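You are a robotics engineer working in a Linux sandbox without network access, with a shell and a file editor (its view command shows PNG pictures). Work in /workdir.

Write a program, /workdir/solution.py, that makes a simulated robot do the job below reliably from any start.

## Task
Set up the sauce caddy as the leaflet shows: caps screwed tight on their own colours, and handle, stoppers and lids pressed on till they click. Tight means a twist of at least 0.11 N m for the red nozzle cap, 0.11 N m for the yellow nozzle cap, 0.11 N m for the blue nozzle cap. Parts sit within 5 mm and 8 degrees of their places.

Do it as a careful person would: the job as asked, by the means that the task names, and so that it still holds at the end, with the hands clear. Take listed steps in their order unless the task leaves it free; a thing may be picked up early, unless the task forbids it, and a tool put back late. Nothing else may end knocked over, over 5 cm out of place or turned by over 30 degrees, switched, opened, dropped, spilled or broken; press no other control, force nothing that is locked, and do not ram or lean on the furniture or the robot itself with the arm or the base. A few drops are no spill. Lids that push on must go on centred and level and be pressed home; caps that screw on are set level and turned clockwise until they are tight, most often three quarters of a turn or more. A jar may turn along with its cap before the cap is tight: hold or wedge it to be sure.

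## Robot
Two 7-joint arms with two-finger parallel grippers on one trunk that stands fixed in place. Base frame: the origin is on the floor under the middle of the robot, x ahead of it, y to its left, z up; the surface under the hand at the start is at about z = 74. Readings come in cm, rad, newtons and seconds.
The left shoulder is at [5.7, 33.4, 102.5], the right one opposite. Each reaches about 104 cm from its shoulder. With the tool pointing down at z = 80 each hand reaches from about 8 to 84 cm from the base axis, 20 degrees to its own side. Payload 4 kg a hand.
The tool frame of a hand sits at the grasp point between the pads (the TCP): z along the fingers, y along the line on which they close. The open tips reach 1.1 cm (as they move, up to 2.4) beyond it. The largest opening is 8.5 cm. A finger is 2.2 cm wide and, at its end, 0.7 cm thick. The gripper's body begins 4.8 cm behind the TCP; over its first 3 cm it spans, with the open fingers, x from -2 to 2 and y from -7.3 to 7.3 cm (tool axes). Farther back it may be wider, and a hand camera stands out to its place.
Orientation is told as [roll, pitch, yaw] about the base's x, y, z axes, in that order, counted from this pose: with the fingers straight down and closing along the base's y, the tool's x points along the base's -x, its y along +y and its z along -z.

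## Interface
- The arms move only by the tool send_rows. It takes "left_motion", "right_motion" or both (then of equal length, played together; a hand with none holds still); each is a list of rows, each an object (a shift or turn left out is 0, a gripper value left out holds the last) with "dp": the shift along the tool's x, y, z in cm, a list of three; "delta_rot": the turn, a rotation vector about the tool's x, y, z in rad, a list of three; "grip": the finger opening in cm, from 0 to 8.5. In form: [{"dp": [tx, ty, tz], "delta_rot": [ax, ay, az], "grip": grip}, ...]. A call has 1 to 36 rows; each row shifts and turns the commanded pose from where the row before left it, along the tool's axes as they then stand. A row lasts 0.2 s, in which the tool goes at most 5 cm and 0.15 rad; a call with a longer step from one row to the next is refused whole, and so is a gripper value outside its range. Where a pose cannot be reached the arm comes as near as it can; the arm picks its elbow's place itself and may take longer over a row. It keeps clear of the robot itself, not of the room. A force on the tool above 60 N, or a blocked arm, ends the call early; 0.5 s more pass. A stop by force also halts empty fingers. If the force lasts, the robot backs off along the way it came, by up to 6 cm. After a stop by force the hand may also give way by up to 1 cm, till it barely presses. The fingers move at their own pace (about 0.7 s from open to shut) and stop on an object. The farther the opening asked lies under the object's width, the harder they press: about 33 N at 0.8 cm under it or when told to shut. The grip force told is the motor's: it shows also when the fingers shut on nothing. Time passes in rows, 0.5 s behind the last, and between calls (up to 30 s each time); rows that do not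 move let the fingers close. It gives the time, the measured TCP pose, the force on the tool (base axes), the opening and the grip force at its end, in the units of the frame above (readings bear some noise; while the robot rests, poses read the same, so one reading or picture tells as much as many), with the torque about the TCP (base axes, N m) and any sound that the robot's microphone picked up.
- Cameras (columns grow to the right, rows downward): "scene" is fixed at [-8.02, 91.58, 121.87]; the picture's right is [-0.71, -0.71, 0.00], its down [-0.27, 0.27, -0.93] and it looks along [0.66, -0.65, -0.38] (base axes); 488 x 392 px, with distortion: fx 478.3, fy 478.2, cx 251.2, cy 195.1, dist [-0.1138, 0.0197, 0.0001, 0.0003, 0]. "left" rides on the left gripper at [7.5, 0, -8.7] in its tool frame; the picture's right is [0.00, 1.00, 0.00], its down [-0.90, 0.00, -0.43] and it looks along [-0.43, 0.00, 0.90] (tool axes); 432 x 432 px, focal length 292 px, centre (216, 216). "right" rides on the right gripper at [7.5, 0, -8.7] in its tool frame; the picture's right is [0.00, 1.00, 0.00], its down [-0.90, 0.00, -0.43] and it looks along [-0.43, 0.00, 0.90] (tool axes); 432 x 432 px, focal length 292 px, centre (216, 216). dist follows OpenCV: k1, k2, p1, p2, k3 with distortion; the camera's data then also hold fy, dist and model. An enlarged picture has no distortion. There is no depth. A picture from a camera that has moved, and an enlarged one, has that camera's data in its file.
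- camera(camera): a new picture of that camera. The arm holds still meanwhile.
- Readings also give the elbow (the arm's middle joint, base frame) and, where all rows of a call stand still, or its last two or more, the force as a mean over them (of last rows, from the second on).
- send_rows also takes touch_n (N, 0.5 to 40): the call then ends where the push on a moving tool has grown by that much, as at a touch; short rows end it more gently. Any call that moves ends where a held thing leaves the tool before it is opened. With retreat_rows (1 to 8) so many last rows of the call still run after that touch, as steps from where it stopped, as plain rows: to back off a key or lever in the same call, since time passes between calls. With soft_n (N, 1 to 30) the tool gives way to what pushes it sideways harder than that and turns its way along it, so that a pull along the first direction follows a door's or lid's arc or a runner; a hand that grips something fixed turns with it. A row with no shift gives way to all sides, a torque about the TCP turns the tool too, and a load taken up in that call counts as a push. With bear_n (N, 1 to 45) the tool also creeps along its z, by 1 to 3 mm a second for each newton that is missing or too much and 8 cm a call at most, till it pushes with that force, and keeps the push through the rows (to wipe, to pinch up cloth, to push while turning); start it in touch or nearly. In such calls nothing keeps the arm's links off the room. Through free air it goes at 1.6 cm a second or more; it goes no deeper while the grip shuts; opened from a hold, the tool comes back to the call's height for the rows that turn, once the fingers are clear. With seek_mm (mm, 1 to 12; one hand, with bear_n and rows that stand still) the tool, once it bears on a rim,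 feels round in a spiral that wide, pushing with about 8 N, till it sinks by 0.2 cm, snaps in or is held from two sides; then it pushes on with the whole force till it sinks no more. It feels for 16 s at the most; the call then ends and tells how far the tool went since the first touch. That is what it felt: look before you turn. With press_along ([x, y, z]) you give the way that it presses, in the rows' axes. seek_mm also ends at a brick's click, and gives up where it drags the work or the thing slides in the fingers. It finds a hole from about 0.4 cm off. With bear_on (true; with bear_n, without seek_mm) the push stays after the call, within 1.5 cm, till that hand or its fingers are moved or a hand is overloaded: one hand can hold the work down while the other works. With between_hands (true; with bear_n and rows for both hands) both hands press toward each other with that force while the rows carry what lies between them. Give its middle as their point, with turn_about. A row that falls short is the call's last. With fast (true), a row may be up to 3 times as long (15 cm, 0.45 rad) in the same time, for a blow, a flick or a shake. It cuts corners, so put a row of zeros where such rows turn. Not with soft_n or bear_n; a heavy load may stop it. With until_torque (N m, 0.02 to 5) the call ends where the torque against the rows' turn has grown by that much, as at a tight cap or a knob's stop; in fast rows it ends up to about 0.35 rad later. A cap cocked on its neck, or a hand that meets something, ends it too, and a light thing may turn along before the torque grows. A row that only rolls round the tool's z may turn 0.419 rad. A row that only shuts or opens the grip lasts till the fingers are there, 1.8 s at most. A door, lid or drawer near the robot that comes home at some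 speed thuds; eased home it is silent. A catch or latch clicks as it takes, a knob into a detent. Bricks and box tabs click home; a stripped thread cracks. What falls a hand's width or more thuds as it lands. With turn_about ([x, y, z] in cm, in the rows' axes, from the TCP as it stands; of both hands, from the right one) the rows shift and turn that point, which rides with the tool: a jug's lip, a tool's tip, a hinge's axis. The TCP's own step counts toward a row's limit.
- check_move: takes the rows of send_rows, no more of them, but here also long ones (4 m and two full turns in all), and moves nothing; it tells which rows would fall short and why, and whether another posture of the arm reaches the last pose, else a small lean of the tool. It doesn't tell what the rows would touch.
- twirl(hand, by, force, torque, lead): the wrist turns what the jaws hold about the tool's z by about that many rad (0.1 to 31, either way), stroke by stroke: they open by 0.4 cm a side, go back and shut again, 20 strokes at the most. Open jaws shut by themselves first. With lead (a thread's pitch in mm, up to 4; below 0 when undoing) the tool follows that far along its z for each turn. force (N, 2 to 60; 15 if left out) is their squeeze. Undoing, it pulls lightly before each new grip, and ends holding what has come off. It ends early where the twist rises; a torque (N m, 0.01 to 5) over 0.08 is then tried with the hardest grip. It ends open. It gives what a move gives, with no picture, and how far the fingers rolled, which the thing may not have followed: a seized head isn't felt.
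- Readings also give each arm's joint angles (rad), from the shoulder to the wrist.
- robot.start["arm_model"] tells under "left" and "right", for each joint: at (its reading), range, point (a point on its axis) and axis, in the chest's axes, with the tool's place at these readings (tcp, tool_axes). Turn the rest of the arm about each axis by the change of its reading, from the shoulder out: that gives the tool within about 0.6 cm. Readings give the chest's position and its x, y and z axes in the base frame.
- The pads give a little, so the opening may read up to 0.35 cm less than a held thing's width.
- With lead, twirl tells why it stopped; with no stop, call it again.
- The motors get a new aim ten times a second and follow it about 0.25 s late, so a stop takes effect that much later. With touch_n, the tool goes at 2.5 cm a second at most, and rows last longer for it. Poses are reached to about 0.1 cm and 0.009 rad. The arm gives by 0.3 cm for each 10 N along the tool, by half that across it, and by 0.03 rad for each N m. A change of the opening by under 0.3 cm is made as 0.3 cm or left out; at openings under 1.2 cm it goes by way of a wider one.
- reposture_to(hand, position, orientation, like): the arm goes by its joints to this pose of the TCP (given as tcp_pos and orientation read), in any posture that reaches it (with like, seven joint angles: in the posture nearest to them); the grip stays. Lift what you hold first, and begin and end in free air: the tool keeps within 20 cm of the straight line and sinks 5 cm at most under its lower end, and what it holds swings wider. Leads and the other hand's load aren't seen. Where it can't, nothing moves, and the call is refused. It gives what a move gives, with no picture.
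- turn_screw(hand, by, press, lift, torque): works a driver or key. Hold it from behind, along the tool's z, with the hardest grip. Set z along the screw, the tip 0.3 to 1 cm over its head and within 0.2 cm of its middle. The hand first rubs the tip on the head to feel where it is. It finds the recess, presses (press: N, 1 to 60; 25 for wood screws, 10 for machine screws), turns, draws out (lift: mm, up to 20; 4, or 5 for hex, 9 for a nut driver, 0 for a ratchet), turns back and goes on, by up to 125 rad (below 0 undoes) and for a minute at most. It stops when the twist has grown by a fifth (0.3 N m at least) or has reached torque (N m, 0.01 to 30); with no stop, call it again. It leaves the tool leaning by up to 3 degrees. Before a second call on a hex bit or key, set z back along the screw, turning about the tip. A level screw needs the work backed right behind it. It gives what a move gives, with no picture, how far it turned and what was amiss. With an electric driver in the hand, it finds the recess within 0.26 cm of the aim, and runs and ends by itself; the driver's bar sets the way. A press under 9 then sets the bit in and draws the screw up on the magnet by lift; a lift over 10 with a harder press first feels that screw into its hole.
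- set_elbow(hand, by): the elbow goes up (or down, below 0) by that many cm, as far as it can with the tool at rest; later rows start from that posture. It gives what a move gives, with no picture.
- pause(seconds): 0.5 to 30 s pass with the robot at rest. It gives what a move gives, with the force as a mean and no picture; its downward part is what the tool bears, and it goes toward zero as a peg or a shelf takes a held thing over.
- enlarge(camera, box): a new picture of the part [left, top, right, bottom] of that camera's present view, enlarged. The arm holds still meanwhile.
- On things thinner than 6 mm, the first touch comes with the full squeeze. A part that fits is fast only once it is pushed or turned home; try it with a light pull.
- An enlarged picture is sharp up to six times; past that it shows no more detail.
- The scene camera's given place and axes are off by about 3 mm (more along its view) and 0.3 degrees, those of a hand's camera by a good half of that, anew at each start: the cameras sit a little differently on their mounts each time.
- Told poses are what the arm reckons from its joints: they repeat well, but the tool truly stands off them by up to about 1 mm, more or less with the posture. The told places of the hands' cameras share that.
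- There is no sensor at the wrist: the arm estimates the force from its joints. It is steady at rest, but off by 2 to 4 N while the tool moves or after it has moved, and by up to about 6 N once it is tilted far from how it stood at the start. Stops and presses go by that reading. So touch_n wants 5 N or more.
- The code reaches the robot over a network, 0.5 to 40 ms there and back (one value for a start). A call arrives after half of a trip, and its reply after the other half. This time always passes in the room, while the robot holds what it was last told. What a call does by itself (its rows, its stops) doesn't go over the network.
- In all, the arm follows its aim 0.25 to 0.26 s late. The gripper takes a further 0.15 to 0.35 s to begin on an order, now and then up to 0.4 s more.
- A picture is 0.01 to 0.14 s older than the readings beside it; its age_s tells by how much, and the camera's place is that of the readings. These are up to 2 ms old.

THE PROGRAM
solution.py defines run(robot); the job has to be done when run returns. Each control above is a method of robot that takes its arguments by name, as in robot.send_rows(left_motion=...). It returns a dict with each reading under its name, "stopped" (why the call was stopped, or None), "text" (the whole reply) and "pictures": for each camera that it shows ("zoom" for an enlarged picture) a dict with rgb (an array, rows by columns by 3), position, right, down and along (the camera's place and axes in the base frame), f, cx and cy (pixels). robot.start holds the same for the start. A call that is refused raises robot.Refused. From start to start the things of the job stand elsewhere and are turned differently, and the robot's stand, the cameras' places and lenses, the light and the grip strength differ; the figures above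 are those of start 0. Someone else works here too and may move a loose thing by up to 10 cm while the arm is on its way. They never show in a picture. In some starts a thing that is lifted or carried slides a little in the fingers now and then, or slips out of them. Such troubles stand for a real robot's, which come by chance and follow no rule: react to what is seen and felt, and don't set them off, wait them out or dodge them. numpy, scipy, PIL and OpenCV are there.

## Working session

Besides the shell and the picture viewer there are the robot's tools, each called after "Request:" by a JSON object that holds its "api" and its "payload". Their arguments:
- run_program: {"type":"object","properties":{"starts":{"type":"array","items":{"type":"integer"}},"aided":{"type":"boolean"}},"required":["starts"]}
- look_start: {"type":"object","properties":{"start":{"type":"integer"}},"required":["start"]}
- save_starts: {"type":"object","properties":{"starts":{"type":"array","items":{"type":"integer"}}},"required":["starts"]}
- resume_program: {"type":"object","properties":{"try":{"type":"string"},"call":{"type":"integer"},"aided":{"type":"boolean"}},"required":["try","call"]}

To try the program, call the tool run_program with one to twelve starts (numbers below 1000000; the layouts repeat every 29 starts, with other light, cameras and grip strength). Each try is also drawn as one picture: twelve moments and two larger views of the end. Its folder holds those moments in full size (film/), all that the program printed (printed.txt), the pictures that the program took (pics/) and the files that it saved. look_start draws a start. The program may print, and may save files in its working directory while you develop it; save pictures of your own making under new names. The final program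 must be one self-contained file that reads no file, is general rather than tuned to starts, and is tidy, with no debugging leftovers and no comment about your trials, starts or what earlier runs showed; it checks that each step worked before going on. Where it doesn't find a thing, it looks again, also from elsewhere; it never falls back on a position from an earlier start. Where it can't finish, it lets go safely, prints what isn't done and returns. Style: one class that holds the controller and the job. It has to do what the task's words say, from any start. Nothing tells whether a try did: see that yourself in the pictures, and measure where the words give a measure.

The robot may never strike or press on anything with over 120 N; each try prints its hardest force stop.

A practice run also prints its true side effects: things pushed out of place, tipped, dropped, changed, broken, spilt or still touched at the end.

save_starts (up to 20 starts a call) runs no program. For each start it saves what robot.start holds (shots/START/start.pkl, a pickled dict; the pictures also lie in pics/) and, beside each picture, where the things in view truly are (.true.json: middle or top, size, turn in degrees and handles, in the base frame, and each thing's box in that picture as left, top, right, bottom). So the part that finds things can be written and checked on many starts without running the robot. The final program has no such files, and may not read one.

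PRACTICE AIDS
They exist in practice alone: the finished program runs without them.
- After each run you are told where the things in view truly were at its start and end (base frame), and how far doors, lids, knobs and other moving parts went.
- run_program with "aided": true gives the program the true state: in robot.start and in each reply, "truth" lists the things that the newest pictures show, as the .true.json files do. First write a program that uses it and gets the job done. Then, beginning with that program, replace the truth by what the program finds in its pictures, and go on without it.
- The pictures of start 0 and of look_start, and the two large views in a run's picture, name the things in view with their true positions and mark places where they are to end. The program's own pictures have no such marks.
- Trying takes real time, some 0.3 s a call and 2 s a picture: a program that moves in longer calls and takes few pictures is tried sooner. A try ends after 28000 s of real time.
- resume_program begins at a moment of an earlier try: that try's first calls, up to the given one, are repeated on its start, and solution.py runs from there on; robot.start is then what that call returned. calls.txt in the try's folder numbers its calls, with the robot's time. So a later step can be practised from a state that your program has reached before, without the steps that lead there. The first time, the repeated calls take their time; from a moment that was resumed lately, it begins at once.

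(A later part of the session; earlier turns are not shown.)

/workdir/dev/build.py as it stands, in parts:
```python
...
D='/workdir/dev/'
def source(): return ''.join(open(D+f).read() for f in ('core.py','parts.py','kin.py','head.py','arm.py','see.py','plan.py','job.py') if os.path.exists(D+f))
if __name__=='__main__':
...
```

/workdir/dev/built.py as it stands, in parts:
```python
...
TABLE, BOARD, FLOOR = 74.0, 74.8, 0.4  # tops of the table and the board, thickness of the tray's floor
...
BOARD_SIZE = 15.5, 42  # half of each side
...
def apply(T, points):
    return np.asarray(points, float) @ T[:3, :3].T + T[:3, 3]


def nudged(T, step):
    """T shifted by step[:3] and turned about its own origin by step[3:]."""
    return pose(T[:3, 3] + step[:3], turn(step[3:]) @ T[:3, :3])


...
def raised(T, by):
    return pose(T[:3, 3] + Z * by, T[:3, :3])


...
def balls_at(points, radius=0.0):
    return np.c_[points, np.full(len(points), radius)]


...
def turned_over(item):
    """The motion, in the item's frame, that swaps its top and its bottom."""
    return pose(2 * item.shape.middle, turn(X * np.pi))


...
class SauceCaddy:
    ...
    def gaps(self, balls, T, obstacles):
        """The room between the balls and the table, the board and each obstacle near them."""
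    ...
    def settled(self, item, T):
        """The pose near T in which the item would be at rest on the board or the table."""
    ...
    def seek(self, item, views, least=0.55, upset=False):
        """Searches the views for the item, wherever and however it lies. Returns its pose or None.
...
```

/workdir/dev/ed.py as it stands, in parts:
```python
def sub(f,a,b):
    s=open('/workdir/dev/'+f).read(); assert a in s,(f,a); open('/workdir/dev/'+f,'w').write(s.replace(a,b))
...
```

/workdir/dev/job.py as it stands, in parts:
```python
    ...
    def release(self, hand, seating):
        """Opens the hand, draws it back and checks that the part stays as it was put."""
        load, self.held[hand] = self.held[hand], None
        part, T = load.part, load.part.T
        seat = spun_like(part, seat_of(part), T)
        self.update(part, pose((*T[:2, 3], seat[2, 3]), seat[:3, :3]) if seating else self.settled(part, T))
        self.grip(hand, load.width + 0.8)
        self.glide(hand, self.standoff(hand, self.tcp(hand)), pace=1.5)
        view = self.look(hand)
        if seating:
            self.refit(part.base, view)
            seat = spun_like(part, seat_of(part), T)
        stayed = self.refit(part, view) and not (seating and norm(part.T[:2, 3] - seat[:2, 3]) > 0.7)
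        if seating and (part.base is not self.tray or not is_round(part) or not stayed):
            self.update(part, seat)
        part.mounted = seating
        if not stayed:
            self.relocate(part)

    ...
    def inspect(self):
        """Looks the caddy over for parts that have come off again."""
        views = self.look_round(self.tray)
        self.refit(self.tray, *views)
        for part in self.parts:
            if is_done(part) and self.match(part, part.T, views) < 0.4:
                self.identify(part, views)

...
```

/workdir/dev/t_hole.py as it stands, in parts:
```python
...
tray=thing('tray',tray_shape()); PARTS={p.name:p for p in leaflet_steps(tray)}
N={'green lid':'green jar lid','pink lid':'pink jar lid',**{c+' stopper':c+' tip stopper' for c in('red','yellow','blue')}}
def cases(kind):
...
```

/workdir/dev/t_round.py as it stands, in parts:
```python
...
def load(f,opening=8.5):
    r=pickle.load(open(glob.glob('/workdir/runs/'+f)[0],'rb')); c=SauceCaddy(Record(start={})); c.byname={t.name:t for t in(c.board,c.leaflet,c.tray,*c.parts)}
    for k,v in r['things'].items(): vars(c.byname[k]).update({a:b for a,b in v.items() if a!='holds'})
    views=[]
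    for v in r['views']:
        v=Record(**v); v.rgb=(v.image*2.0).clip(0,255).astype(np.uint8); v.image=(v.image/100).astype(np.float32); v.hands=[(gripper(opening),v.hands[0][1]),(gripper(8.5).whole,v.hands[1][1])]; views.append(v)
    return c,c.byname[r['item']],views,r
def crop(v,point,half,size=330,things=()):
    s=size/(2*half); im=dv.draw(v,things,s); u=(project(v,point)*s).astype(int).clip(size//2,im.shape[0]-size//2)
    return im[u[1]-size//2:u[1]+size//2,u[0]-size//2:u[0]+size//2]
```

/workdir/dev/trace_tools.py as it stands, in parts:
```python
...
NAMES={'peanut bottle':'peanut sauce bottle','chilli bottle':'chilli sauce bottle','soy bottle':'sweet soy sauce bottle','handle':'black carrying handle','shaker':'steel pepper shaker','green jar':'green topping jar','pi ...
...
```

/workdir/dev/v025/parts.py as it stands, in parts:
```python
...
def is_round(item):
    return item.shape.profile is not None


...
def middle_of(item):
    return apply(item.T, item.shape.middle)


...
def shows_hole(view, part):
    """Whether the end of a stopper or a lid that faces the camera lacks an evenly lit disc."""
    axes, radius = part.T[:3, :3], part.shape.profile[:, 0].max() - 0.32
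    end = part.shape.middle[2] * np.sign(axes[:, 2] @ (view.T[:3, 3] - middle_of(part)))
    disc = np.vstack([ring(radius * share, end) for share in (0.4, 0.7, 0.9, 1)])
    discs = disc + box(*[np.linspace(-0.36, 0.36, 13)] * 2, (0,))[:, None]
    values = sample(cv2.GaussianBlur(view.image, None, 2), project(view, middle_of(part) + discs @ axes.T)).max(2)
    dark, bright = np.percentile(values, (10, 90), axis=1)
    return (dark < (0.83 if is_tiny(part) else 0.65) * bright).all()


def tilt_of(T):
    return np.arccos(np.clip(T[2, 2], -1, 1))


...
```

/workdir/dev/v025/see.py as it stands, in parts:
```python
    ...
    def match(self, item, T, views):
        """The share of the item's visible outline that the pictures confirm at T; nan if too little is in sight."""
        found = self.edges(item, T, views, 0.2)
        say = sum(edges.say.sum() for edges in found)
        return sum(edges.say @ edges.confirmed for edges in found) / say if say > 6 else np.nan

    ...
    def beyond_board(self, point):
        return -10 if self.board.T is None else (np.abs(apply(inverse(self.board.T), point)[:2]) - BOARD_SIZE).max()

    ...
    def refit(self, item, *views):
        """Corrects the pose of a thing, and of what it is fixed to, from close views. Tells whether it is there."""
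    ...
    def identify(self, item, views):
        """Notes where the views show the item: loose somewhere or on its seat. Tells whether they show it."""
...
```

View /tmp/h.png

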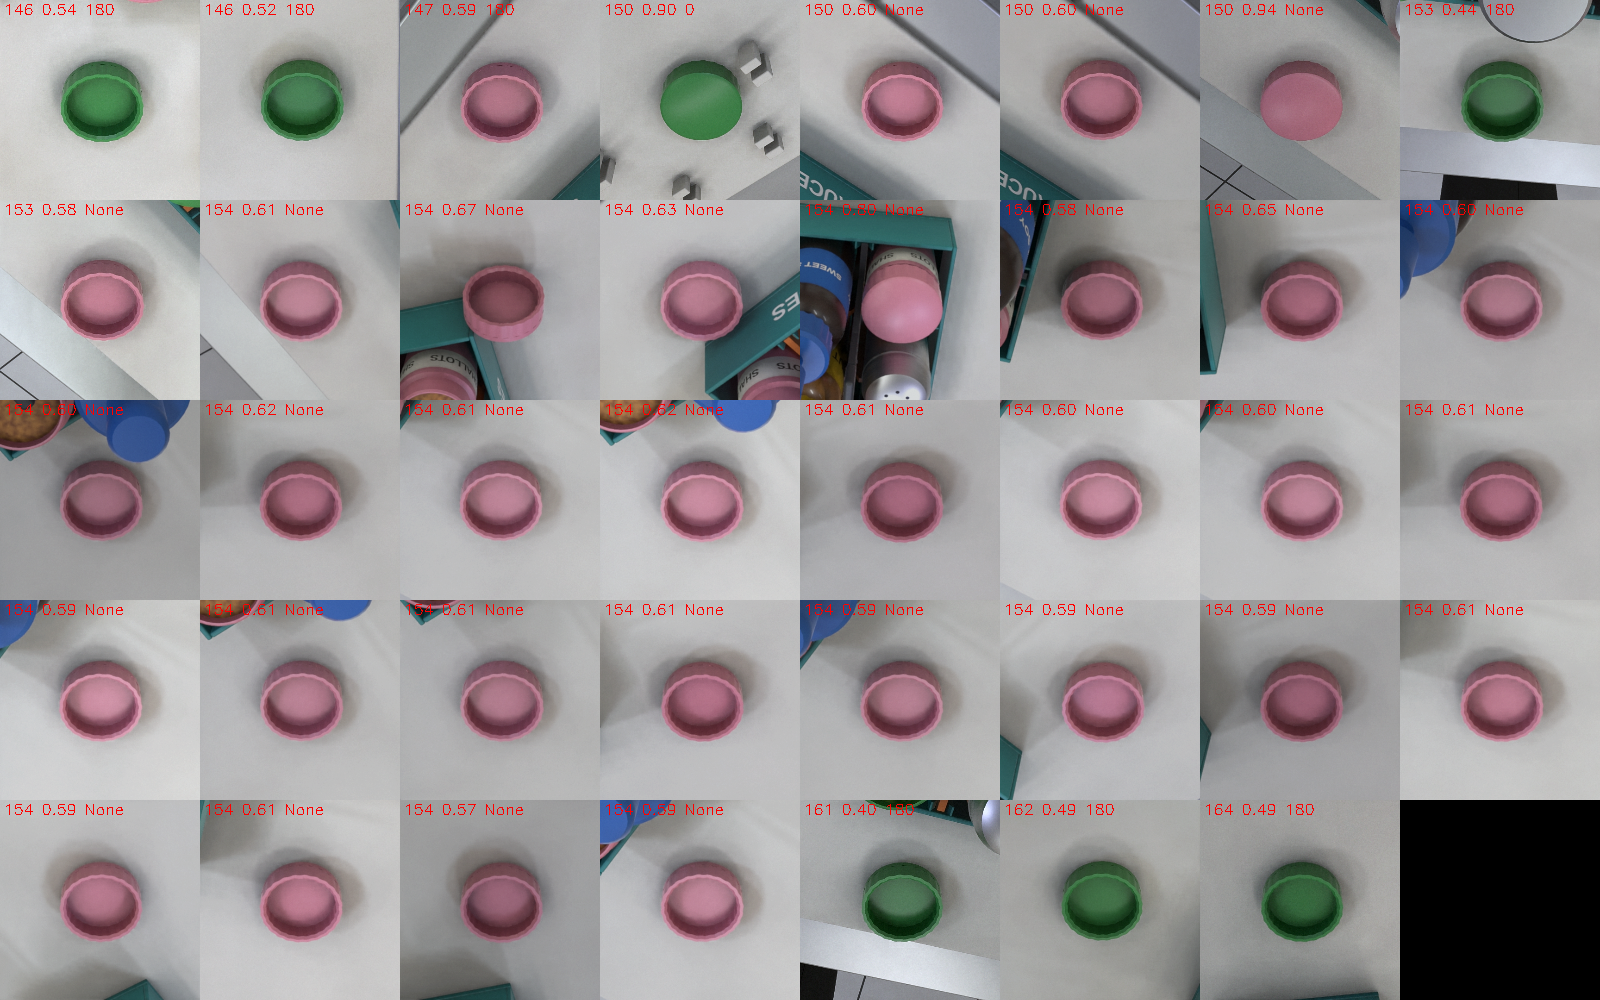

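```bash
cd /workdir/dev && sed -n '1,/def refit(self/p' see.py; cat t_case.py
```

```text
    # ------------------------------------------------------------ seeing

    def view_of(self, hand, picture):
        u, _, vt = np.linalg.svd(np.c_[picture["right"], picture["down"], picture["along"]])
        told = pose(picture["position"], u @ vt)
        fingers = gripper(round(self.opening(hand), 1)), told @ inverse(MOUNT)
        return Record(hand=hand, told=told, T=told @ nudged(np.eye(4), self.mount_error[hand]), f=picture["f"],
                      centre=np.array([picture["cx"], picture["cy"]]) - 0.5, size=picture["rgb"].shape[1::-1],
                      hands=[fingers, self.solid_of(OTHER[hand])],
                      image=(picture["rgb"] / self.white).astype(np.float32))

    def look(self, hand):
        picture = self.robot.camera(camera=hand)["pictures"][hand]
        self.white = white_of(picture["rgb"])
        return self.view_of(hand, picture)

    def clearest(self, item, T, views, count):
        """The views that show the most of the item, were it at T."""
        points, others = apply(T, item.skin[::len(item.skin) // 40 + 1]), self.others(*self.stack(item))
        shares = [in_sight(view, points, others).mean() for view in views]
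        worth = [share * view.f / norm(view.T[:3, 3] - T[:3, 3]) for share, view in zip(shares, views)]
        return [views[i] for i in np.argsort(worth)[::-1][:count] if shares[i] > 0.25]

    def edges(self, item, T, views, reach):
        """The edges that the views show of the item and of what is fixed on it, were it at T."""
        pieces = [(item.shape, T)] + [(each.shape, T @ inverse(item.T) @ each.T) for each in self.stack(item)[1:]]
        others = self.others(*self.stack(item))
        return [find_edges(view, *pieces[i], reach, others + pieces[:i] + pieces[i + 1:])
                for view in views for i in range(1 if item is self.tray else len(pieces))]

    def fit(self, item, T, views, doubt, reaches, frame=None):
        """Moves the pose T till the item's outline lies on the pictures' edges.

        The doubt holds the likely error of T along and about the frame's axes.
        """
        frame = pose(apply(T, item.shape.middle)) if frame is None else frame
        local, change, stiffness = inverse(frame) @ T, np.zeros(6), np.asarray(doubt, float) ** -2
        for reach in reaches:
            matrix, pull = np.diag(stiffness), -stiffness * change
            for edges in self.edges(item, T, views, reach):
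                slope = slopes(edges, frame)
                matrix, pull = matrix + slope.T * edges.weight @ slope, pull + slope.T * edges.weight @ edges.shift
            change = change + np.linalg.solve(matrix, pull)
            T = frame @ nudged(np.eye(4), change) @ local
        return T

    def match(self, item, T, views):
        """The share of the item's visible outline that the pictures confirm at T; nan if too little is in sight."""
        found = self.edges(item, T, views, 0.2)
        say = sum(edges.say.sum() for edges in found)
        return sum(edges.say @ edges.confirmed for edges in found) / say if say > 6 else np.nan

    def calibrate(self, views):
        """Adjusts the cameras' mounts together with the poses of the things found."""
        items = self.known(self.leaflet)
        near = [self.clearest(item, item.T, views, 8) for item in items]
        for reach in (0.4, 0.3, 0.2, 0.2):
            stiffness = np.concatenate([(0.2, 0.2, 0.2, 0.005, 0.005, 0.005)] * 2
                                       + [rest_doubt(item.T, 1) for item in items]) ** -2
            matrix, pull = np.diag(stiffness), np.zeros(len(stiffness))
            pull[:12] = -stiffness[:12] * np.concatenate(list(self.mount_error.values()))
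            for i, item in enumerate(items):
                for view in near[i]:
                    edges = find_edges(view, item.shape, item.T, reach, self.others(item))
                    slope = np.c_[-slopes(edges, view.T), slopes(edges, pose(middle_of(item)))]
                    at = np.r_[np.arange(6) + 6 * list(SIDE).index(view.hand), np.arange(6) + 6 * i + 12]
                    matrix[np.ix_(at, at)] += slope.T * edges.weight @ slope
                    pull[at] += slope.T * edges.weight @ edges.shift
            changes = np.linalg.solve(matrix, pull).reshape(-1, 6)
            for hand, change in zip(SIDE, changes):
                self.mount_error[hand] = self.mount_error[hand] + change
            for view in views:
                view.T = view.told @ nudged(np.eye(4), self.mount_error[view.hand])
            for item, change in zip(items, changes[2:]):
                frame = pose(middle_of(item))
                item.T = self.settled(item, nudged(frame, change) @ inverse(frame) @ item.T)

    # ------------------------------------------------------------ finding

    def beyond_board(self, point):
        return -10 if self.board.T is None else (np.abs(apply(inverse(self.board.T), point)[:2]) - BOARD_SIZE).max()

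    def over_table(self, points):
        local = np.zeros(points.shape) if self.board.T is None else apply(inverse(self.board.T), points)
        return ((local[..., :2] > WORK_AREA[0]) & (local[..., :2] < WORK_AREA[1])).all(-1)

    def settled(self, item, T):
        """The pose near T in which the item would be at rest on the board or the table."""
        shape, axes, middle = item.shape, T[:3, :3], apply(T, item.shape.middle)
        sides = [Z, -Z, unit(axes[2] * (1, 1, 0))] if is_round(item) else [Z, -Z, X, -X]
        levelling = min((swing(axes @ side, Z) for side in sides), key=norm)
        beyond = self.beyond_board(middle)
        leaning = norm(levelling) > (0.12 if -1 < beyond < shape.bound and axes[2, 2] > 0.8 else 0.3)
        if not leaning:
            axes = turn(levelling) @ axes
        if is_round(item):
            axes = turn(Z * np.arctan2(axes[1, 2], axes[0, 2])) @ turn(Y * tilt_of(axes))
        return resting(shape, axes, *middle[:2], TABLE if beyond > (-1 if leaning else 0.4) else BOARD)

    def evidence(self, item, view):
        """Which pixels look like the item, and which ones no other thing accounts for."""
        colours, image = set(item.shape.colours) - {"white"}, view.image
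        if "steel" in colours:
            grey = cv2.GaussianBlur(image.mean(2), None, 1)
            like = ramp(np.hypot(*np.gradient(grey)), 0.008, 0.03) * likeness(image, "steel")
        else:
            like = np.max([likeness(image, colour) for colour in colours], axis=0)
        alike = [(other.shape, other.T) for other in self.known(*self.stack(item)) if other is self.leaflet
                 or {"steel", "black", "brown"} & colours or colours & set(other.shape.colours)]
        free = cv2.resize(self.over_table(table_seen(view)).astype(np.float32), view.size)
        for shape, T in alike + view.hands:
            for piece in shape.pieces:
                corners = apply(T, piece)
                corners = corners[(corners - view.T[:3, 3]) @ view.T[:3, 2] > 1]
                if len(corners) > 2:
                    cv2.fillConvexPoly(free, cv2.convexHull(project(view, corners).astype(np.int32)), 0)
        free = cv2.erode(free, np.ones((5, 5)))
        size = 0.2 * np.median(np.ptp(item.shape.corners, axis=0)) * view.f / (view.T[2, 3] - BOARD)
        return cv2.GaussianBlur(like.astype(np.float32) * free, None, size) * free, free

    def likely_spots(self, views, maps, height, count):
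        """The points at this height where the views agree best that there is something."""
        grid = np.stack(np.meshgrid(np.arange(10, 105, 0.5), np.arange(-80, 85, 0.5), height), -1)[:, :, 0]
        total, seen = np.zeros((2, *grid.shape[:2]))
        for view, (like, free) in zip(views, maps):
            at = project(view, grid).astype(np.float32)
            total += cv2.remap(like, at, None, cv2.INTER_LINEAR)
            seen += cv2.remap(free, at, None, cv2.INTER_LINEAR)
        score = total / (seen + 0.7) * self.over_table(grid)
        peaks = (score == cv2.dilate(score, np.ones((9, 9)))) & (score > max(0.2 * score.max(), 0.02))
        return grid[peaks][np.argsort(-score[peaks])[:count]]

    def edge_lean(self, item, spot):
        """How the item would stand, were it at this spot and half on the board's edge; nothing if it is not near."""
        if not is_round(item) or is_tiny(item) or not -1 < self.beyond_board(spot) < item.shape.bound:
            return []
        outward = unit(np.array([self.beyond_board(spot + way) - self.beyond_board(spot - way) for way in (X, Y, Z)]))
        return [turn(0.29 * np.cross(Z, outward))]

    def attitudes(self, item):
        """The ways in which the item may rest, in groups, the usual one first."""
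        facing = np.eye(3) if self.board.T is None else self.board.T[:3, :3]
        yield [facing @ turn(Z * yaw) for yaw in ([0] if is_round(item) else np.linspace(-0.45, 0.45, 9))]
        for tilt in (np.pi / 2, np.pi * is_round(item), 0.8, 2.15) if item.holds else ():
            yield [turn(Z * yaw) @ turn(Y * tilt) for yaw in np.arange(1 if tilt == np.pi else 20) * np.pi / 10]

    def guesses(self, item, views, maps, group):
        """The few likeliest poses of the item in a group of attitudes, each with the views that show it best."""
        shape, others, found = item.shape, self.others(*self.stack(item)), []
        shifts = box(*[np.arange(-2, 2.1, 0.4) * max(shape.bound / 5, 1)] * 2, (0,))
        height = apply(resting(shape, group[0], 0, 0, BOARD - 0.3), shape.middle)[2]
        for spot in self.likely_spots(views, maps, height, 10 if is_dull(item) else 5):
            near = self.clearest(item, resting(shape, group[0], *spot[:2], BOARD), views, 4)
            for axes in group + (self.edge_lean(item, spot) if group[0][2, 2] > 0.9 else []) if len(near) > 1 else []:
                T = self.settled(item, resting(shape, axes, *spot[:2], BOARD))
                totals, counts = zip(*(rough_match(view, shape, T, shifts, others) for view in near))
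                scores = sum(totals) / (sum(counts) + 15)
                found.append((scores.max(), nudged(T, np.r_[shifts[scores.argmax()], 0, 0, 0]), near))
        return [guess[1:] for guess in sorted(found, key=lambda guess: -guess[0])[:4]]

    def is_borne(self, item, T):
        """Whether the item at T would touch something without sinking far into anything."""
        gaps = self.gaps(balls_at(item.skin), T, self.others(*self.stack(item)))
        return -max(item.shape.bound / 4, 0.5) < gaps.min() < (0.5 if is_round(item) else 2)

    def seek(self, item, views, least=0.55, upset=False):
        """Searches the views for the item, wherever and however it lies. Returns its pose or None.

        An item that may have been upset need not lie flat: it may be propped on something.
        """
        maps, found = [self.evidence(item, view) for view in views], [(least, None)]
        wide = np.array([1, 0.8, 0.6]) * max(item.shape.bound / 5, 1)
        for rank, group in enumerate(self.attitudes(item)):
            for T, near in self.guesses(item, views, maps, group):
                T = self.fit(item, T, near, (1, 1, 0.3, 0.1, 0.1, 0.2), (*wide[1:], 0.5, 0.3))
                near = self.clearest(item, T, views, 6)
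                if upset:
                    propped = self.fit(item, T, near, (2, 2, 2, 0.5, 0.5, 0.5), (*wide.repeat(3), 0.4, 0.3, 0.2, 0.2))
                    sunk = min(self.gaps(balls_at(item.skin), propped, ()).min(), 0)
                    handicap = 0.04 * min(rank, 1) + 0.03 + 0.07 * is_round(item) + (sunk < -0.5)
                    found.append((self.match(item, propped, near) - handicap, raised(propped, -sunk)))
                for reaches in ((0.4, 0.3), (0.2, 0.2)):
                    T = self.settled(item, T)
                    T = self.fit(item, T, near, rest_doubt(T, 1), reaches)
                T = self.settled(item, T)
                found.append((self.match(item, T, near) - 0.04 * rank, T))
            found = [pair for pair in found if pair[1] is None or pair[0] > least and self.is_borne(item, pair[1])]
            quality, T = max(found, key=lambda pair: pair[0])
            if quality > 0.6 + 0.45 / item.shape.bound or rank > 1 and not upset:
                break
        return T

    def view_facing(self, part, axis):
        """A close view of the part from as nearly along the axis as the hands can get."""
        middle, options = middle_of(part), []
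        for hand, spin in product(SIDE, spins()[::2]):
            tool = within_reach(hand, pose(middle) @ spin @ downward((-12, 0, 19), 0))
            facing = abs(axis @ unit((tool @ MOUNT)[:3, 3] - middle))
            hidden = self.hidden_share(tool, 8.5, apply(part.T, part.skin), self.others(part))
            cost = self.pose_cost(hand, tool, 0) + 0.5 * self.parked[hand] + 9 * (hidden - facing)
            options.append((cost, hand, tool))
        _, hand, tool = min(options, key=lambda option: option[0])
        self.use(hand)
        self.travel(hand, tool, 8.5)
        view = self.look(hand)
        if not self.refit(part, view):
            raise RuntimeError(f"the {part.name} has left its place")
        return view

    def check_hole(self, part):
        """Sees which end of a stopper or a lid is open, and turns its pose over if need be."""
        view, half = self.view_facing(part, part.T[:3, 2]), int(18 + 14 * part.shape.bound)
        middle = np.clip(project(view, middle_of(part)), half, np.array(view.size) - half).astype(int)
        reply = self.robot.enlarge(camera=view.hand, box=np.r_[middle - half, middle + half].tolist())
        view = self.view_of(view.hand, reply["pictures"]["zoom"])
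        if shows_hole(view, part) == (part.T[:3, 2] @ (view.T[:3, 3] - middle_of(part)) > 0):
            part.T = part.T @ turned_over(part)

    def check_notch(self, divider):
        """Sees which edge of the divider has the notch, and turns its pose over if need be."""
        view = self.view_facing(divider, divider.T[:3, 0])
        flipped = divider.T @ turned_over(divider)
        if self.match(divider, flipped, [view]) > self.match(divider, divider.T, [view]) + 0.02:
            divider.T = flipped

    def find_board(self, views):
        T, doubt = raised(self.tray.T, TABLE - self.tray.T[2, 3]), (3, 3, 0.002, 0.0001, 0.0001, 0.05)
        self.board.T = self.fit(self.board, T, views, doubt, (3, 2.5, 2, 1.5, 1, 0.6, 0.4))

    def find_leaflet(self, views):
        """Finds the leaflet behind the board by its drawing of the caddy from above."""
        drawing, found = thing("drawing", slab(0.1, 10.1, 7, "teal")), []
        for x, y, yaw in product((17, 21, 25), np.arange(-30, 11, 4), (-0.12, 0.12)):
            T = self.board.T @ pose((x, y, 1.45), turn(Z * yaw) @ turn(Y * np.pi / 6))
            near = self.clearest(drawing, T, views, 4)
            T = self.fit(drawing, T, near, (3, 3, 0.05, 0.002, 0.002, 0.15), (3, 3, 2, 1.5, 1, 0.6, 0.4))
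            found.append((np.nan_to_num(self.match(drawing, T, near)), T))
        _, T = max(found, key=lambda pair: pair[0])
        self.leaflet.T = T @ pose((0.1, 10.5, -0.9))

    def find_parts(self, views, least):
        """Seeks the parts that are missing, the large ones first."""
        for part in sorted(self.parts, key=lambda part: (is_dull(part), -part.shape.bound)):
            if part.T is None:
                part.T = self.seek(part, views, least)

    def view_over(self, hand, spot, bearing, height=105):
        """A view from above the spot, looking about that way."""
        self.use(hand)
        poses = [within_reach(hand, downward((*spot[:2], height), bearing + change))
                 for change in (0, 0.3, -0.3, 0.6, -0.6, 0.9, -0.9)]
        self.travel(hand, min(poses, key=lambda T: max(strain(hand, T), 1)), None if self.held[hand] else 8.5)
        return self.look(hand)

    def overview(self, views, scatter):
        """Adds views of the whole board from many sides, starting where the tray is likely to be seen."""
        for hand, side in SIDE.items():
            for x, y, bearing in STATIONS + scatter * self.random.uniform(-1, 1, STATIONS.shape) * (5, 6, 0.5):
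                middle = next(T for T in (self.board.T, self.tray.T, upright((55, 0, TABLE))) if T is not None)
                heading = np.arctan2(middle[1, 0], middle[0, 0])
                views.append(self.view_over(hand, apply(middle, (x, side * y, 0)), heading + side * bearing))
                if self.tray.T is None:
                    self.tray.T = self.seek(self.tray, views, 0.4)

    def survey(self):
        """Finds everything, looking again from elsewhere while something is missing."""
        views = [self.look(hand) for hand in SIDE]
        for scatter in (0, 1, 1.5):
            self.overview(views, scatter)
            self.tray.T = self.seek(self.tray, views, 0.4)
            if self.tray.T is None:
                continue
            self.calibrate(views)
            self.find_board(views)
            self.find_leaflet(views)
            for least in (0.55, 0.48):
                self.find_parts(views, least)
                self.calibrate(views)
            self.find_board(views)
            if all(part.T is not None for part in self.parts):
                break
        if self.tray.T is None:
            raise RuntimeError("the tray is nowhere to be seen")
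        self.fixtures = [(STAND, self.leaflet.T), (NEIGHBOURS, self.board.T)]
        self.fixtures += [(CLIPS[part.shape is HANDLE], part.T) for part in self.known(self.leaflet, self.tray)
                          if not is_round(part) and tilt_of(part.T) < 0.1]

    def best_fit(self, item, T, views, doubts, frame=None):
        """A fit close to T, or one farther off if that is clearly better, with its match."""
        close, far = (self.fit(item, T, views, doubt, reaches, frame) for doubt, reaches in zip(
            doubts, ((0.5, 0.35, 0.25, 0.2), (1.8, 1.4, 1, 0.7, 0.5, 0.3, 0.2))))
        fits = [(np.nan_to_num(self.match(item, fit, views), nan=0.5), fit) for fit in (close, far)]
        return fits[int(fits[1][0] > max(fits[0][0] + 0.15, 0.55))]

    def refit(self, item, *views):
"""replays a relocation and plans: t_case.py RUN:call ..."""
from t_round import *
from t_dry import P,nm
import os
def case(a):
    d,call=a.split(':'); fs=sorted(glob.glob(f'/workdir/runs/{d}/round*.pkl')); f=next(f for f in fs if int(f[-8:-4])>=int(call))
    c,p,views,r=load(f[14:]); st=pickle.load(open(os.path.dirname(f)+'/state_left_divider.pkl','rb'))
    c.fixtures=[(STAND,c.leaflet.T),(NEIGHBOURS,c.board.T)]+[(CLIPS[k=='handle'],st['things'][k]['T']) for k in('left divider','right divider','handle')]
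    return c,p,views,r
if __name__=='__main__':
  for a in sys.argv[1:]:
    c,p,views,r=case(a); T=c.seek(p,views,.55,True); t=time.time()
    ts=[(t['centre'],t['tilt']) for t in r['truth'] if t['name']==NAMES.get(p.name) or 'divider' in p.name and 'divider' in t['name'] and t['tilt']>5]
    if T is None: print(a,p.name,'NONE',ts); continue
    if p.shape is DIVIDER and c.match(p,T@turned_over(p),views)>c.match(p,T,views): T=T@turned_over(p)
    c.update(p,T)
    try: m=nm(c,p); s=f"{m.hand} w{m.width:.1f}/{m.opening:.1f} tilt{m.tilt:.2f} y{inverse(m.local)[1,3]:.1f} {P(m.tool)} c{m.cost:.1f} {'HAND' if m.goal is None else P(m.goal)}"
    except RuntimeError: s='FAIL picks=%d'%len(list(c.moves(p,p.T,SIDE,lambda:25)))
    print(a,p.name,middle_of(p).round(1),round(np.degrees(tilt_of(T))),ts,s,'%.0fs'%(time.time()-t),flush=True)
```

```bash
cd /workdir && python3 - <<'E'
import glob,re,numpy as np
n=0
for d in sorted(glob.glob('/workdir/runs/02[3456]*')):
    L=[l.strip() for l in open(d+'/log.txt')]
    for i,l in enumerate(L):
        if l.startswith('> release') and 'True' in l:
            x=next((x for x in L[i:i+9] if x.startswith('= refit')),'')
            m=re.search(r'err (\S+?),(\S+?),',x)
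            if m and 'tray' not in x:
                n+=1
                if np.hypot(float(m[1]),float(m[2]))>.3: print(d[-12:],x[:100])
print(n)
E
for s in 147 146 150; do echo == $s; awk '/does not go into/{f=1} f' runs/026_start$s/log.txt | grep "seek .* lid\|refit.* lid\|^ *! p\|check_ends" | sed 's/^ *//' | cut -c1-130 | head -11; done
```

```text
/024_start90 = refit pink jar True m0.81 [56.25 2.65 75.27|t0 y-55] err -0.55,-0.35,0.07 t0/0
025_start121 = refit chilli bottle True m0.79 [61.06 7.43 75.22|t0 y-122] err -0.34,0.02,0.07 t0/0
026_start146 = refit green jar True m0.57 [49.46 20.91 75.23|t0 y124] err -0.54,0.41,0.03 t0/0
026_start150 = refit pink jar True m0.85 [54.90 -4.77 75.26|t0 y118] err -0.70,-0.08,0.06 t0/0
026_start153 = refit soy bottle True m0.46 [55.03 -8.80 75.25|t0 y-7] err 0.14,-0.29,0.10 t0/0
026_start154 = refit pink jar True m0.78 [58.26 -14.16 75.26|t0 y83] err 0.66,0.64,0.06 t0/0
308
== 147
! place RuntimeError('the pink lid does not go into its place')
= refit_load pink lid True m0.94 [45.01 -4.52 76.88|t0 y-57]  [0.12 -0.02 2.58|t9 y160]
= refit pink lid True m0.87 [44.93 -4.76 74.80|t0 y-73]  
= seek pink lid [44.79 -4.72 76.26|t21 y-5]  4.1s
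= refit pink lid True m0.54 [44.77 -4.77 76.26|t21 y-5]  
= check_ends pink lid kept 
= refit pink lid True m0.57 [44.85 -4.78 76.23|t20 y-4]  
= refit_load pink lid True m0.90 [46.07 6.65 106.63|t89 y80]  [-0.32 0.04 1.08|t20 y-20]
= refit_load pink lid True m0.66 [46.15 6.69 106.27|t71 y73]  [0.05 -0.00 1.04|t0 y-21]
= refit pink lid True m0.66 [46.15 6.69 106.27|t71 y73]  
! pick RuntimeError('the pink lid slipped out of the hand')
== 146
! place RuntimeError('the green lid does not go into its place')
= refit_load green lid True m0.93 [52.64 -3.38 76.97|t0 y134] err -0.05,0.02,0.07 t0/180 [-0.05 0.00 2.38|t0 y70]
= refit green lid True m1.00 [52.85 -3.32 74.80|t0 y-173] err -0.05,-0.02,-0.00 t0/180 
= seek green lid [53.08 -3.31 74.80|t0 y-33] err 0.18,-0.01,0.00 t0/180 0.2s
= refit green lid True m1.00 [53.08 -3.41 74.80|t0 y-33] err 0.18,-0.11,-0.00 t0/180 
= check_ends green lid FLIPPED err 0.18,-0.11,-0.00 t180/180
= refit green lid True m1.00 [53.05 -3.29 76.40|t0 y147] err 0.15,0.01,-0.00 t180/180 
! pick RuntimeError('the fingers missed the green lid')
= seek green lid [49.37 -11.76 74.80|t0 y-18] err 0.17,-0.06,0.00 t0/180 0.5s
= refit green lid True m1.00 [49.33 -11.73 74.80|t0 y-18] err 0.13,-0.03,-0.00 t0/180 
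= check_ends green lid FLIPPED err 0.13,-0.03,-0.00 t180/180
== 150
! place RuntimeError('the pink lid does not go into its place')
= refit_load pink lid True m0.98 [44.17 1.77 76.94|t1 y-161]  [0.37 0.01 2.67|t20 y-122]
= refit pink lid True m0.94 [44.25 1.82 74.80|t0 y-46]  
= seek pink lid [44.31 1.90 74.71|t15 y-155]  2.7s
= refit pink lid True m0.59 [44.46 1.93 74.71|t14 y-155]  
= check_ends pink lid FLIPPED 
= refit pink lid True m0.97 [44.01 1.49 76.27|t14 y25]  
= refit_load pink lid True m0.84 [46.29 -7.36 107.44|t75 y103]  [-1.08 -0.05 1.77|t3 y-170]
= refit_load pink lid True m0.97 [46.26 -6.87 105.93|t58 y106]  [0.20 0.02 0.83|t13 y-170]
= refit pink lid True m0.97 [46.26 -6.87 105.93|t58 y106]  
! pick RuntimeError('the fingers missed the pink lid')
```

```bash
cd /workdir/dev && sed -n '/def gaps(/,/^$/p' head.py arm.py; cat t_round.py | head -30; cp built.py /tmp/built_old.py
```

```text
    def gaps(self, balls, T, obstacles):
        """The room between the balls and the table, the board and each obstacle near them."""
        points, radii = apply(T, balls[:, :3]), balls[:, 3]
        found = [(points[:, 2] - radii).min() - TABLE, 3.0]
        for i, (shape, place) in enumerate([(self.board.shape, self.board.T), *obstacles]):
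            if place is not None:
                corners = apply(place, shape.corners)
                near = ((points > corners.min(0) - 3) & (points < corners.max(0) + 3)).all(1)
                if near.any():
                    found.append((distance(shape, place, points[near]) - radii[near]).min())
                    found[1] = found.pop() if i == 0 else found[1]
        return np.array(found)

"""replay of look_round views"""
import sys,pickle,glob,time; sys.path.insert(0,'/workdir/dev')
from built import *
from trace_tools import NAMES
import dv
def load(f,opening=8.5):
    r=pickle.load(open(glob.glob('/workdir/runs/'+f)[0],'rb')); c=SauceCaddy(Record(start={})); c.byname={t.name:t for t in(c.board,c.leaflet,c.tray,*c.parts)}
    for k,v in r['things'].items(): vars(c.byname[k]).update({a:b for a,b in v.items() if a!='holds'})
    views=[]
    for v in r['views']:
        v=Record(**v); v.rgb=(v.image*2.0).clip(0,255).astype(np.uint8); v.image=(v.image/100).astype(np.float32); v.hands=[(gripper(opening),v.hands[0][1]),(gripper(8.5).whole,v.hands[1][1])]; views.append(v)
    return c,c.byname[r['item']],views,r
def crop(v,point,half,size=330,things=()):
    s=size/(2*half); im=dv.draw(v,things,s); u=(project(v,point)*s).astype(int).clip(size//2,im.shape[0]-size//2)
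    return im[u[1]-size//2:u[1]+size//2,u[0]-size//2:u[0]+size//2]
```

```bash
cd /workdir/dev && python3 - <<'E'
from ed import *
sub('see.py','''    def beyond_board(self, point):
        return -10 if self.board.T is None else (np.abs(apply(inverse(self.board.T), point)[:2]) - BOARD_SIZE).max()
''','''    def beyond_board(self, points):
        if self.board.T is None:
            return -10
        return (np.abs(apply(inverse(self.board.T), points)[..., :2]) - BOARD_SIZE).max(-1)
''')
sub('see.py','''                    sunk = min(self.gaps(balls_at(item.skin), propped, ()).min(), 0)
                    handicap = 0.04 * min(rank, 1) + 0.03 + 0.07 * is_round(item) + (sunk < -0.5)
                    found.append((self.match(item, propped, near) - handicap, raised(propped, -sunk)))
''','''                    points = apply(propped, item.skin)
                    sunk = (np.where(self.beyond_board(points) < -0.7, BOARD, TABLE) - points[:, 2]).max()
                    handicap = 0.04 * min(rank, 1) + 0.03 + 0.07 * is_round(item) + (sunk > 0.5)
                    found.append((self.match(item, propped, near) - handicap, raised(propped, max(sunk, 0))))
''')
sub('parts.py','else 0.65) * bright','else 0.73) * bright')
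sub('job.py','''        if seating:
            self.refit(part.base, view)
            seat =''','''        if seating and part.base is self.tray:
            self.refit(self.tray, view)
            seat =''')
E
python3 build.py; cat > t_cmp.py <<'E'
"""old (/tmp/built_old.py) against new identify on all saved relocations"""
import os; os.environ['OMP_NUM_THREADS']='1'
from t_round import *
sys.path.insert(0,'/tmp'); import built_old as O
from multiprocessing import Pool
def one(f):
    cv2.setNumThreads(1); res=[]
    for old in (1,0):
        try: c,p,views,r=load(f[14:])
        except Exception: return None
        if p is c.tray: return None
        if old:
            for n in('seek','identify','is_borne'): setattr(c,n,getattr(O.SauceCaddy,n).__get__(c))
        ok=c.identify(p,views)
        if not ok: res.append((None,None,None)); continue
        res.append((middle_of(p),np.degrees(tilt_of(p.T)),p.mounted))
    ts=[t for t in r['truth'] if t['name']=={**NAMES,'pink lid':'pink jar lid'}.get(p.name) or 'divider' in p.name and 'divider' in t['name']]
    def d(x):
        if x[0] is None: return 'NONE',9
        t=min(ts,key=lambda t:norm(x[0]-t['centre'])) if ts else None
        fold=lambda a:min(a,180-a)
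        e=(norm(x[0]-t['centre'])+abs(fold(x[1])-fold(t['tilt']))/20) if t else (fold(x[1])/20 if fold(x[1])<40 else 0)
        return 't%.0f/%s e%.2f %s'%(x[1],t and t['tilt'],e,'M'*x[2]),e
    return f[14:],p.name,d(res[0]),d(res[1]),bool(ts)
if __name__=='__main__':
    fs=sorted(sum([glob.glob(f'/workdir/runs/{a}*/round*.pkl') for a in sys.argv[1:]],[]))
    R=[r for r in Pool(os.cpu_count()).map(one,fs,1) if r]; pickle.dump(R,open('/tmp/cmp.pkl','wb'))
    print(len(R),'bad old',sum(.45<r[2][1] for r in R),'new',sum(.45<r[3][1] for r in R))
    for f,n,a,b,t in R:
        if max(a[1],b[1])>.45 and (t or a[1]<9 or b[1]<9): print(f.replace('_start',':').replace('/round',':')[:-4],n,a[0],'|',b[0])
E
nproc; time python3 t_cmp.py 022 023 024 025 026 | head -70
```

```text
1921 lines
2
Still running in the background as job /tmp/bash_jobs.1000/5065a053855f (pid 6798).
```

```bash
cat /tmp/bash_jobs.1000/5065a053855f/stdout | head -70; tail -4 /tmp/bash_jobs.1000/5065a053855f/stderr
```

```text
1921 lines
2
362 bad old 87 new 63
023:58:0656 chilli bottle t90/86 e0.56  | t90/86 e0.56 
023:58:0744 yellow cap NONE | NONE
023:58:0842 yellow cap NONE | NONE
023:58:0940 yellow cap NONE | NONE
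023:58:1042 yellow cap NONE | NONE
023:58:1158 red cap NONE | NONE
023:61:0811 red cap NONE | NONE
023:61:0910 red cap NONE | NONE
023:61:1007 red cap NONE | NONE
023:61:1104 red cap NONE | NONE
023:61:1998 red cap NONE | NONE
023:61:2094 red cap NONE | NONE
023:61:2191 red cap NONE | NONE
023:63:1042 blue cap NONE | NONE
023:63:1140 blue cap NONE | NONE
023:63:1238 blue cap NONE | NONE
023:63:1336 blue cap NONE | NONE
023:67:0158 peanut bottle NONE | NONE
023:67:0261 peanut bottle NONE | NONE
023:67:0367 peanut bottle NONE | NONE
023:67:0469 peanut bottle NONE | NONE
023:67:0763 blue cap NONE | NONE
023:67:1000 blue cap NONE | NONE
023:67:1103 blue cap NONE | NONE
023:67:1209 blue cap NONE | NONE
023:67:1311 blue cap NONE | NONE
023:67:1415 blue cap NONE | NONE
023:67:1541 red stopper t36/47 e0.62  | t36/47 e0.62 
023:69:1591 green lid NONE | NONE
023:69:1696 green lid NONE | NONE
023:69:1797 green lid NONE | NONE
023:69:1900 green lid NONE | NONE
023:69:2079 green lid NONE | NONE
023:69:2180 green lid NONE | NONE
023:69:2281 green lid NONE | NONE
023:69:2386 green lid NONE | NONE
025:128:0878 green lid NONE | NONE
025:128:0983 green lid NONE | NONE
025:128:1088 green lid NONE | NONE
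025:128:1191 green lid NONE | NONE
025:128:1294 green lid NONE | NONE
025:128:1395 green lid NONE | NONE
025:128:1582 green lid NONE | NONE
025:128:1684 green lid NONE | NONE
025:128:1785 green lid NONE | NONE
025:128:1890 green lid NONE | NONE
025:128:1991 green lid NONE | NONE
025:128:2096 green lid NONE | NONE
026:147:1253 pink lid t159/None e1.06  | t0/None e0.00 
026:150:1088 pink lid t13/None e0.63  | t0/None e0.00 
026:150:1169 pink lid t11/None e0.54  | NONE
026:153:0845 shaker t90/90 e0.80  | t90/90 e0.80 
026:153:1339 pink lid t14/None e0.70  | t0/None e0.00 
026:154:1089 pink lid t166/None e0.70  | NONE
026:154:1427 pink lid t20/None e1.00  | t0/None e0.00 
026:154:1453 pink lid t10/None e0.52  | t0/None e0.00 
026:154:1479 pink lid t14/None e0.72  | t0/None e0.00 
026:154:1505 pink lid t12/None e0.61  | t0/None e0.00 
026:154:1514 pink lid t16/None e0.82  | t0/None e0.00 
026:154:1589 pink lid t14/None e0.70  | t0/None e0.00 
026:154:1616 pink lid t15/None e0.75  | t0/None e0.00 
026:154:1642 pink lid t14/None e0.69  | NONE
026:154:1668 pink lid t14/None e0.69  | t0/None e0.00 
026:154:1696 pink lid t165/None e0.73  | NONE
026:154:1705 pink lid t13/None e0.66  | NONE
026:154:1782 pink lid t12/None e0.60  | t0/None e0.00 
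026:154:1808 pink lid t13/None e0.63  | t0/None e0.00 

real	11m16.095s
user	22m6.937s
sys	0m3.513s
```

```bash
cd /workdir/dev && sed -n '/^def likeness/,/^def white_of/p' core.py | head -50; grep -n "^COLOURS\|^PALETTE" -A8 core.py; sed -n '/^def find_edges/,/^def slopes/p' core.py; python3 - <<'E'
import pickle
R=pickle.load(open('/tmp/cmp.pkl','rb'))
print([(f[:3]+f[9:12]+f[-8:-4],n,a[0],b[0]) for f,n,a,b,t in R if a[0]!=b[0] and 'pink lid'!=n and abs(a[1]-b[1])>.08])
print([(f[-8:-4],a[0],b[0]) for f,n,a,b,t in R if '154' in f and n=='pink lid' and int(f[-8:-4])<1420])
E
```

```text
def likeness(pixels, colour, depth=1.0):
    """How much each white-balanced pixel looks like the colour, from 0 to 1. A lower depth lets paler shades pass."""
    hue, saturation, value = np.moveaxis(cv2.cvtColor(pixels, cv2.COLOR_RGB2HSV), -1, 0)
    if colour == "white":
        return ramp(saturation, 0.35, 0.2) * ramp(value, 0.35, 0.5)
    if colour == "steel":
        return ramp(saturation, 0.45, 0.3) * ramp(value, 0.1, 0.2)
    if colour in ("black", "brown"):
        return ramp(value, 0.68, 0.5) * ramp(saturation * value, 0.17, 0.11)
    middle, width, least = HUES[colour] * np.array([1, 1, depth])
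    away = np.abs((hue - middle + 180) % 360 - 180)
    return ramp(away, width + 5, width - 2) * ramp(saturation, least - 0.08, least + 0.05) * ramp(value, 0.05, 0.1)


def white_of(rgb):
def likenesses(pixels, colours):
    """The likeness of each row of pixels to its own colour."""
    like = np.zeros(pixels.shape[:2])
    for colour in set(colours):
        like[colours == colour] = likeness(pixels[colours == colour], colour, 0.6)
    return like


def trust_in(contrast, inside, outside, colours):
    """How much a step in the picture looks like the border of something of these colours."""
    telling = ~np.isin(colours, ("steel", "white"))[:, None]
    return contrast ** 2 / (contrast ** 2 + 0.07 ** 2) * (0.2 + 0.8 * inside) * (1 - 0.7 * outside * telling)


def rough_match(view, shape, T, shifts, others):
    """How well the shape's outline suits the picture at each of the shifts, and how much of it is in sight."""
    points, tangents, outward, colours = outline(shape, T, view.T[:3, 3])
    keep = in_sight(view, points, others) & (np.arange(len(points)) % (len(points) // 50 + 1) == 0)
    if keep.sum() < 8:
        return np.zeros(len(shifts)), 0
    across = unit(np.cross(points - view.T[:3, 3], tangents))[keep]
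    across *= np.sign((across * outward[keep]).sum(1, keepdims=True)) * np.clip(0.08 * shape.bound, 0.25, 0.5)
    inner, outer = (sample(view.image, project(view, (points[keep] + s * across)[:, None] + shifts)) for s in (-1, 1))
    colours = colours[keep]
    trust = trust_in(contrast_of(outer - inner), likenesses(inner, colours), likenesses(outer, colours), colours)
    return trust.sum(0), keep.sum()


def find_edges(view, shape, T, reach, others):
    """Seeks the shape's visible outline in the picture, up to reach cm from where the pose T puts it.

    Returns the points, the gradients of their shifts (pixels per cm), the shifts seen, each one's weight in a fit,
    how well it confirms the pose and its say in that. Points along one edge share their errors, so they share a say.
    """
    eye = view.T[:3, 3]
def find_edges(view, shape, T, reach, others):
    """Seeks the shape's visible outline in the picture, up to reach cm from where the pose T puts it.

    Returns the points, the gradients of their shifts (pixels per cm), the shifts seen, each one's weight in a fit,
    how well it confirms the pose and its say in that. Points along one edge share their errors, so they share a say.
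    """
    eye = view.T[:3, 3]
    points, tangents, outward, colours = outline(shape, T, eye)
    keep = in_sight(view, points, others)
    points, tangents, outward, colours = (column[keep] for column in (points, tangents, outward, colours))
    local, at = apply(inverse(view.T), points), project(view, points)
    if not len(points):
        none = np.zeros(0)
        return Record(points=points, gradient=points, shift=none, weight=none, confirmed=none, say=none)
    across = np.cross(points - eye, tangents)
    across *= np.sign((across * outward).sum(1, keepdims=True)) + 1e-9
    across /= np.maximum(norm((across @ view.T[:3, :3])[:, :2], axis=1, keepdims=True), 1e-9)
    normal, scale = (across @ view.T[:3, :3])[:, :2], view.f / local[:, 2]
    span = int(np.clip(reach * np.median(scale), 2.5, 45) + 0.5)
    ticks = np.arange(-span - 4, span + 5)
    line = at[:, None] + ticks[None, :, None] * normal[:, None]
    side = normal[:, None, ::-1] * (1.2, -1.2)
    strip = (sample(view.image, line - side) + sample(view.image, line) + sample(view.image, line + side)) / 3
    inside = likenesses(strip, colours)

    def shifted(values, by):
        return values[:, 3 + by:values.shape[1] - 3 + by]

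    contrast = contrast_of(shifted(strip, 1) - shifted(strip, -1) + 0.5 * (shifted(strip, 2) - shifted(strip, -2)))
    before, after = (shifted(inside, -2) + shifted(inside, -3)) / 2, (shifted(inside, 2) + shifted(inside, 3)) / 2
    trust = trust_in(contrast, before, after, colours)[:, 1:-1]
    low, mid, high = contrast[:, :-2], contrast[:, 1:-1], contrast[:, 2:]
    trust = trust * ((mid >= low) & (mid > high))
    best = (trust * np.exp(-0.8 * (ticks[4:-4] / span) ** 2)).argmax(1)
    low, mid, high, trust = (values[np.arange(len(best)), best] for values in (low, mid, high, trust))
    shift = best - span + np.clip(0.5 * (high - low) / np.maximum(2 * mid - low - high, 1e-6), -0.5, 0.5)
    sector = (np.arctan2(normal[:, 1], normal[:, 0]) * 4 / np.pi).round().astype(int) % 8
    say = np.where(colours == "white", 0.5, 1)
    say = say / (1 + np.bincount(sector, say)[sector] / 4)
    weight = say * trust / (1 + (shift / np.maximum(0.7, reach * scale / 3)) ** 2) / (1 + (0.05 * scale) ** 2)
    confirmed = ramp(trust, 0.1, 0.3) / (1 + (shift / (0.8 + 0.07 * scale)) ** 4)
    gradient = across * scale[:, None]
    return Record(points=points, gradient=gradient, shift=shift, weight=weight, confirmed=confirmed, say=say)


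def slopes(edges, frame):
[('02369/0589', 'soy bottle', 't65/65 e0.36 ', 't65/65 e0.15 ')]
[('1089', 't166/None e0.70 ', 'NONE'), ('1176', 't74/None e0.00 ', 't74/None e0.00 '), ('1253', 't6/None e0.30 ', 't0/None e0.00 '), ('1401', 'NONE', 'NONE')]
```

```bash
cd /workdir/dev && cat > /tmp/p.py <<'E'
import sys; sys.path.insert(0,'/workdir/dev')
from t_round import *
ims=[]
for f in('026_start154/round1089.pkl','026_start150/round1169.pkl'):
    c,p,views,r=load(f); T=c.seek(p,views,.3,True); T0=c.settled(p,p.T)
    print(T[:3,3].round(2),round(np.degrees(tilt_of(T))),[round(c.match(p,T,[v]),2) for v in views],T0[:3,3].round(2),[round(c.match(p,T0,[v]),2) for v in views])
    for flip in(0,1):
        B=T@turned_over(p) if flip else T
        g=[(c.match(p,nudged(B,np.r_[x,y,0,0,0,0]),views),round(x,1),round(y,1)) for x in np.arange(-.6,.61,.1) for y in np.arange(-.6,.61,.1)]; print(flip,max(g))
    ims.append(np.hstack([crop(v,apply(T,p.shape.middle),32,300,[(p.shape,T)]) for v in views]))
cv2.imwrite('/tmp/h.png',np.vstack(ims)[...,::-1])
E
python3 /tmp/p.py
```

```text
[45.53 -3.72 74.8 ] 0 [np.float64(0.56), np.float64(0.5), np.float64(0.54)] [45.55 -3.67 74.8 ] [np.float64(0.59), np.float64(0.56), np.float64(0.56)]
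0 (np.float64(0.5653463061095589), np.float64(-0.0), np.float64(0.1))
1 (np.float64(0.5390501210339673), np.float64(0.1), np.float64(0.2))
[44.2   1.77 74.8 ] 0 [np.float64(0.5), np.float64(0.57), np.float64(0.53)] [44.21  1.75 76.4 ] [np.float64(0.47), np.float64(0.55), np.float64(0.51)]
0 (np.float64(0.5897871419996102), np.float64(-0.1), np.float64(-0.1))
1 (np.float64(0.557261396852673), np.float64(-0.0), np.float64(-0.2))
```

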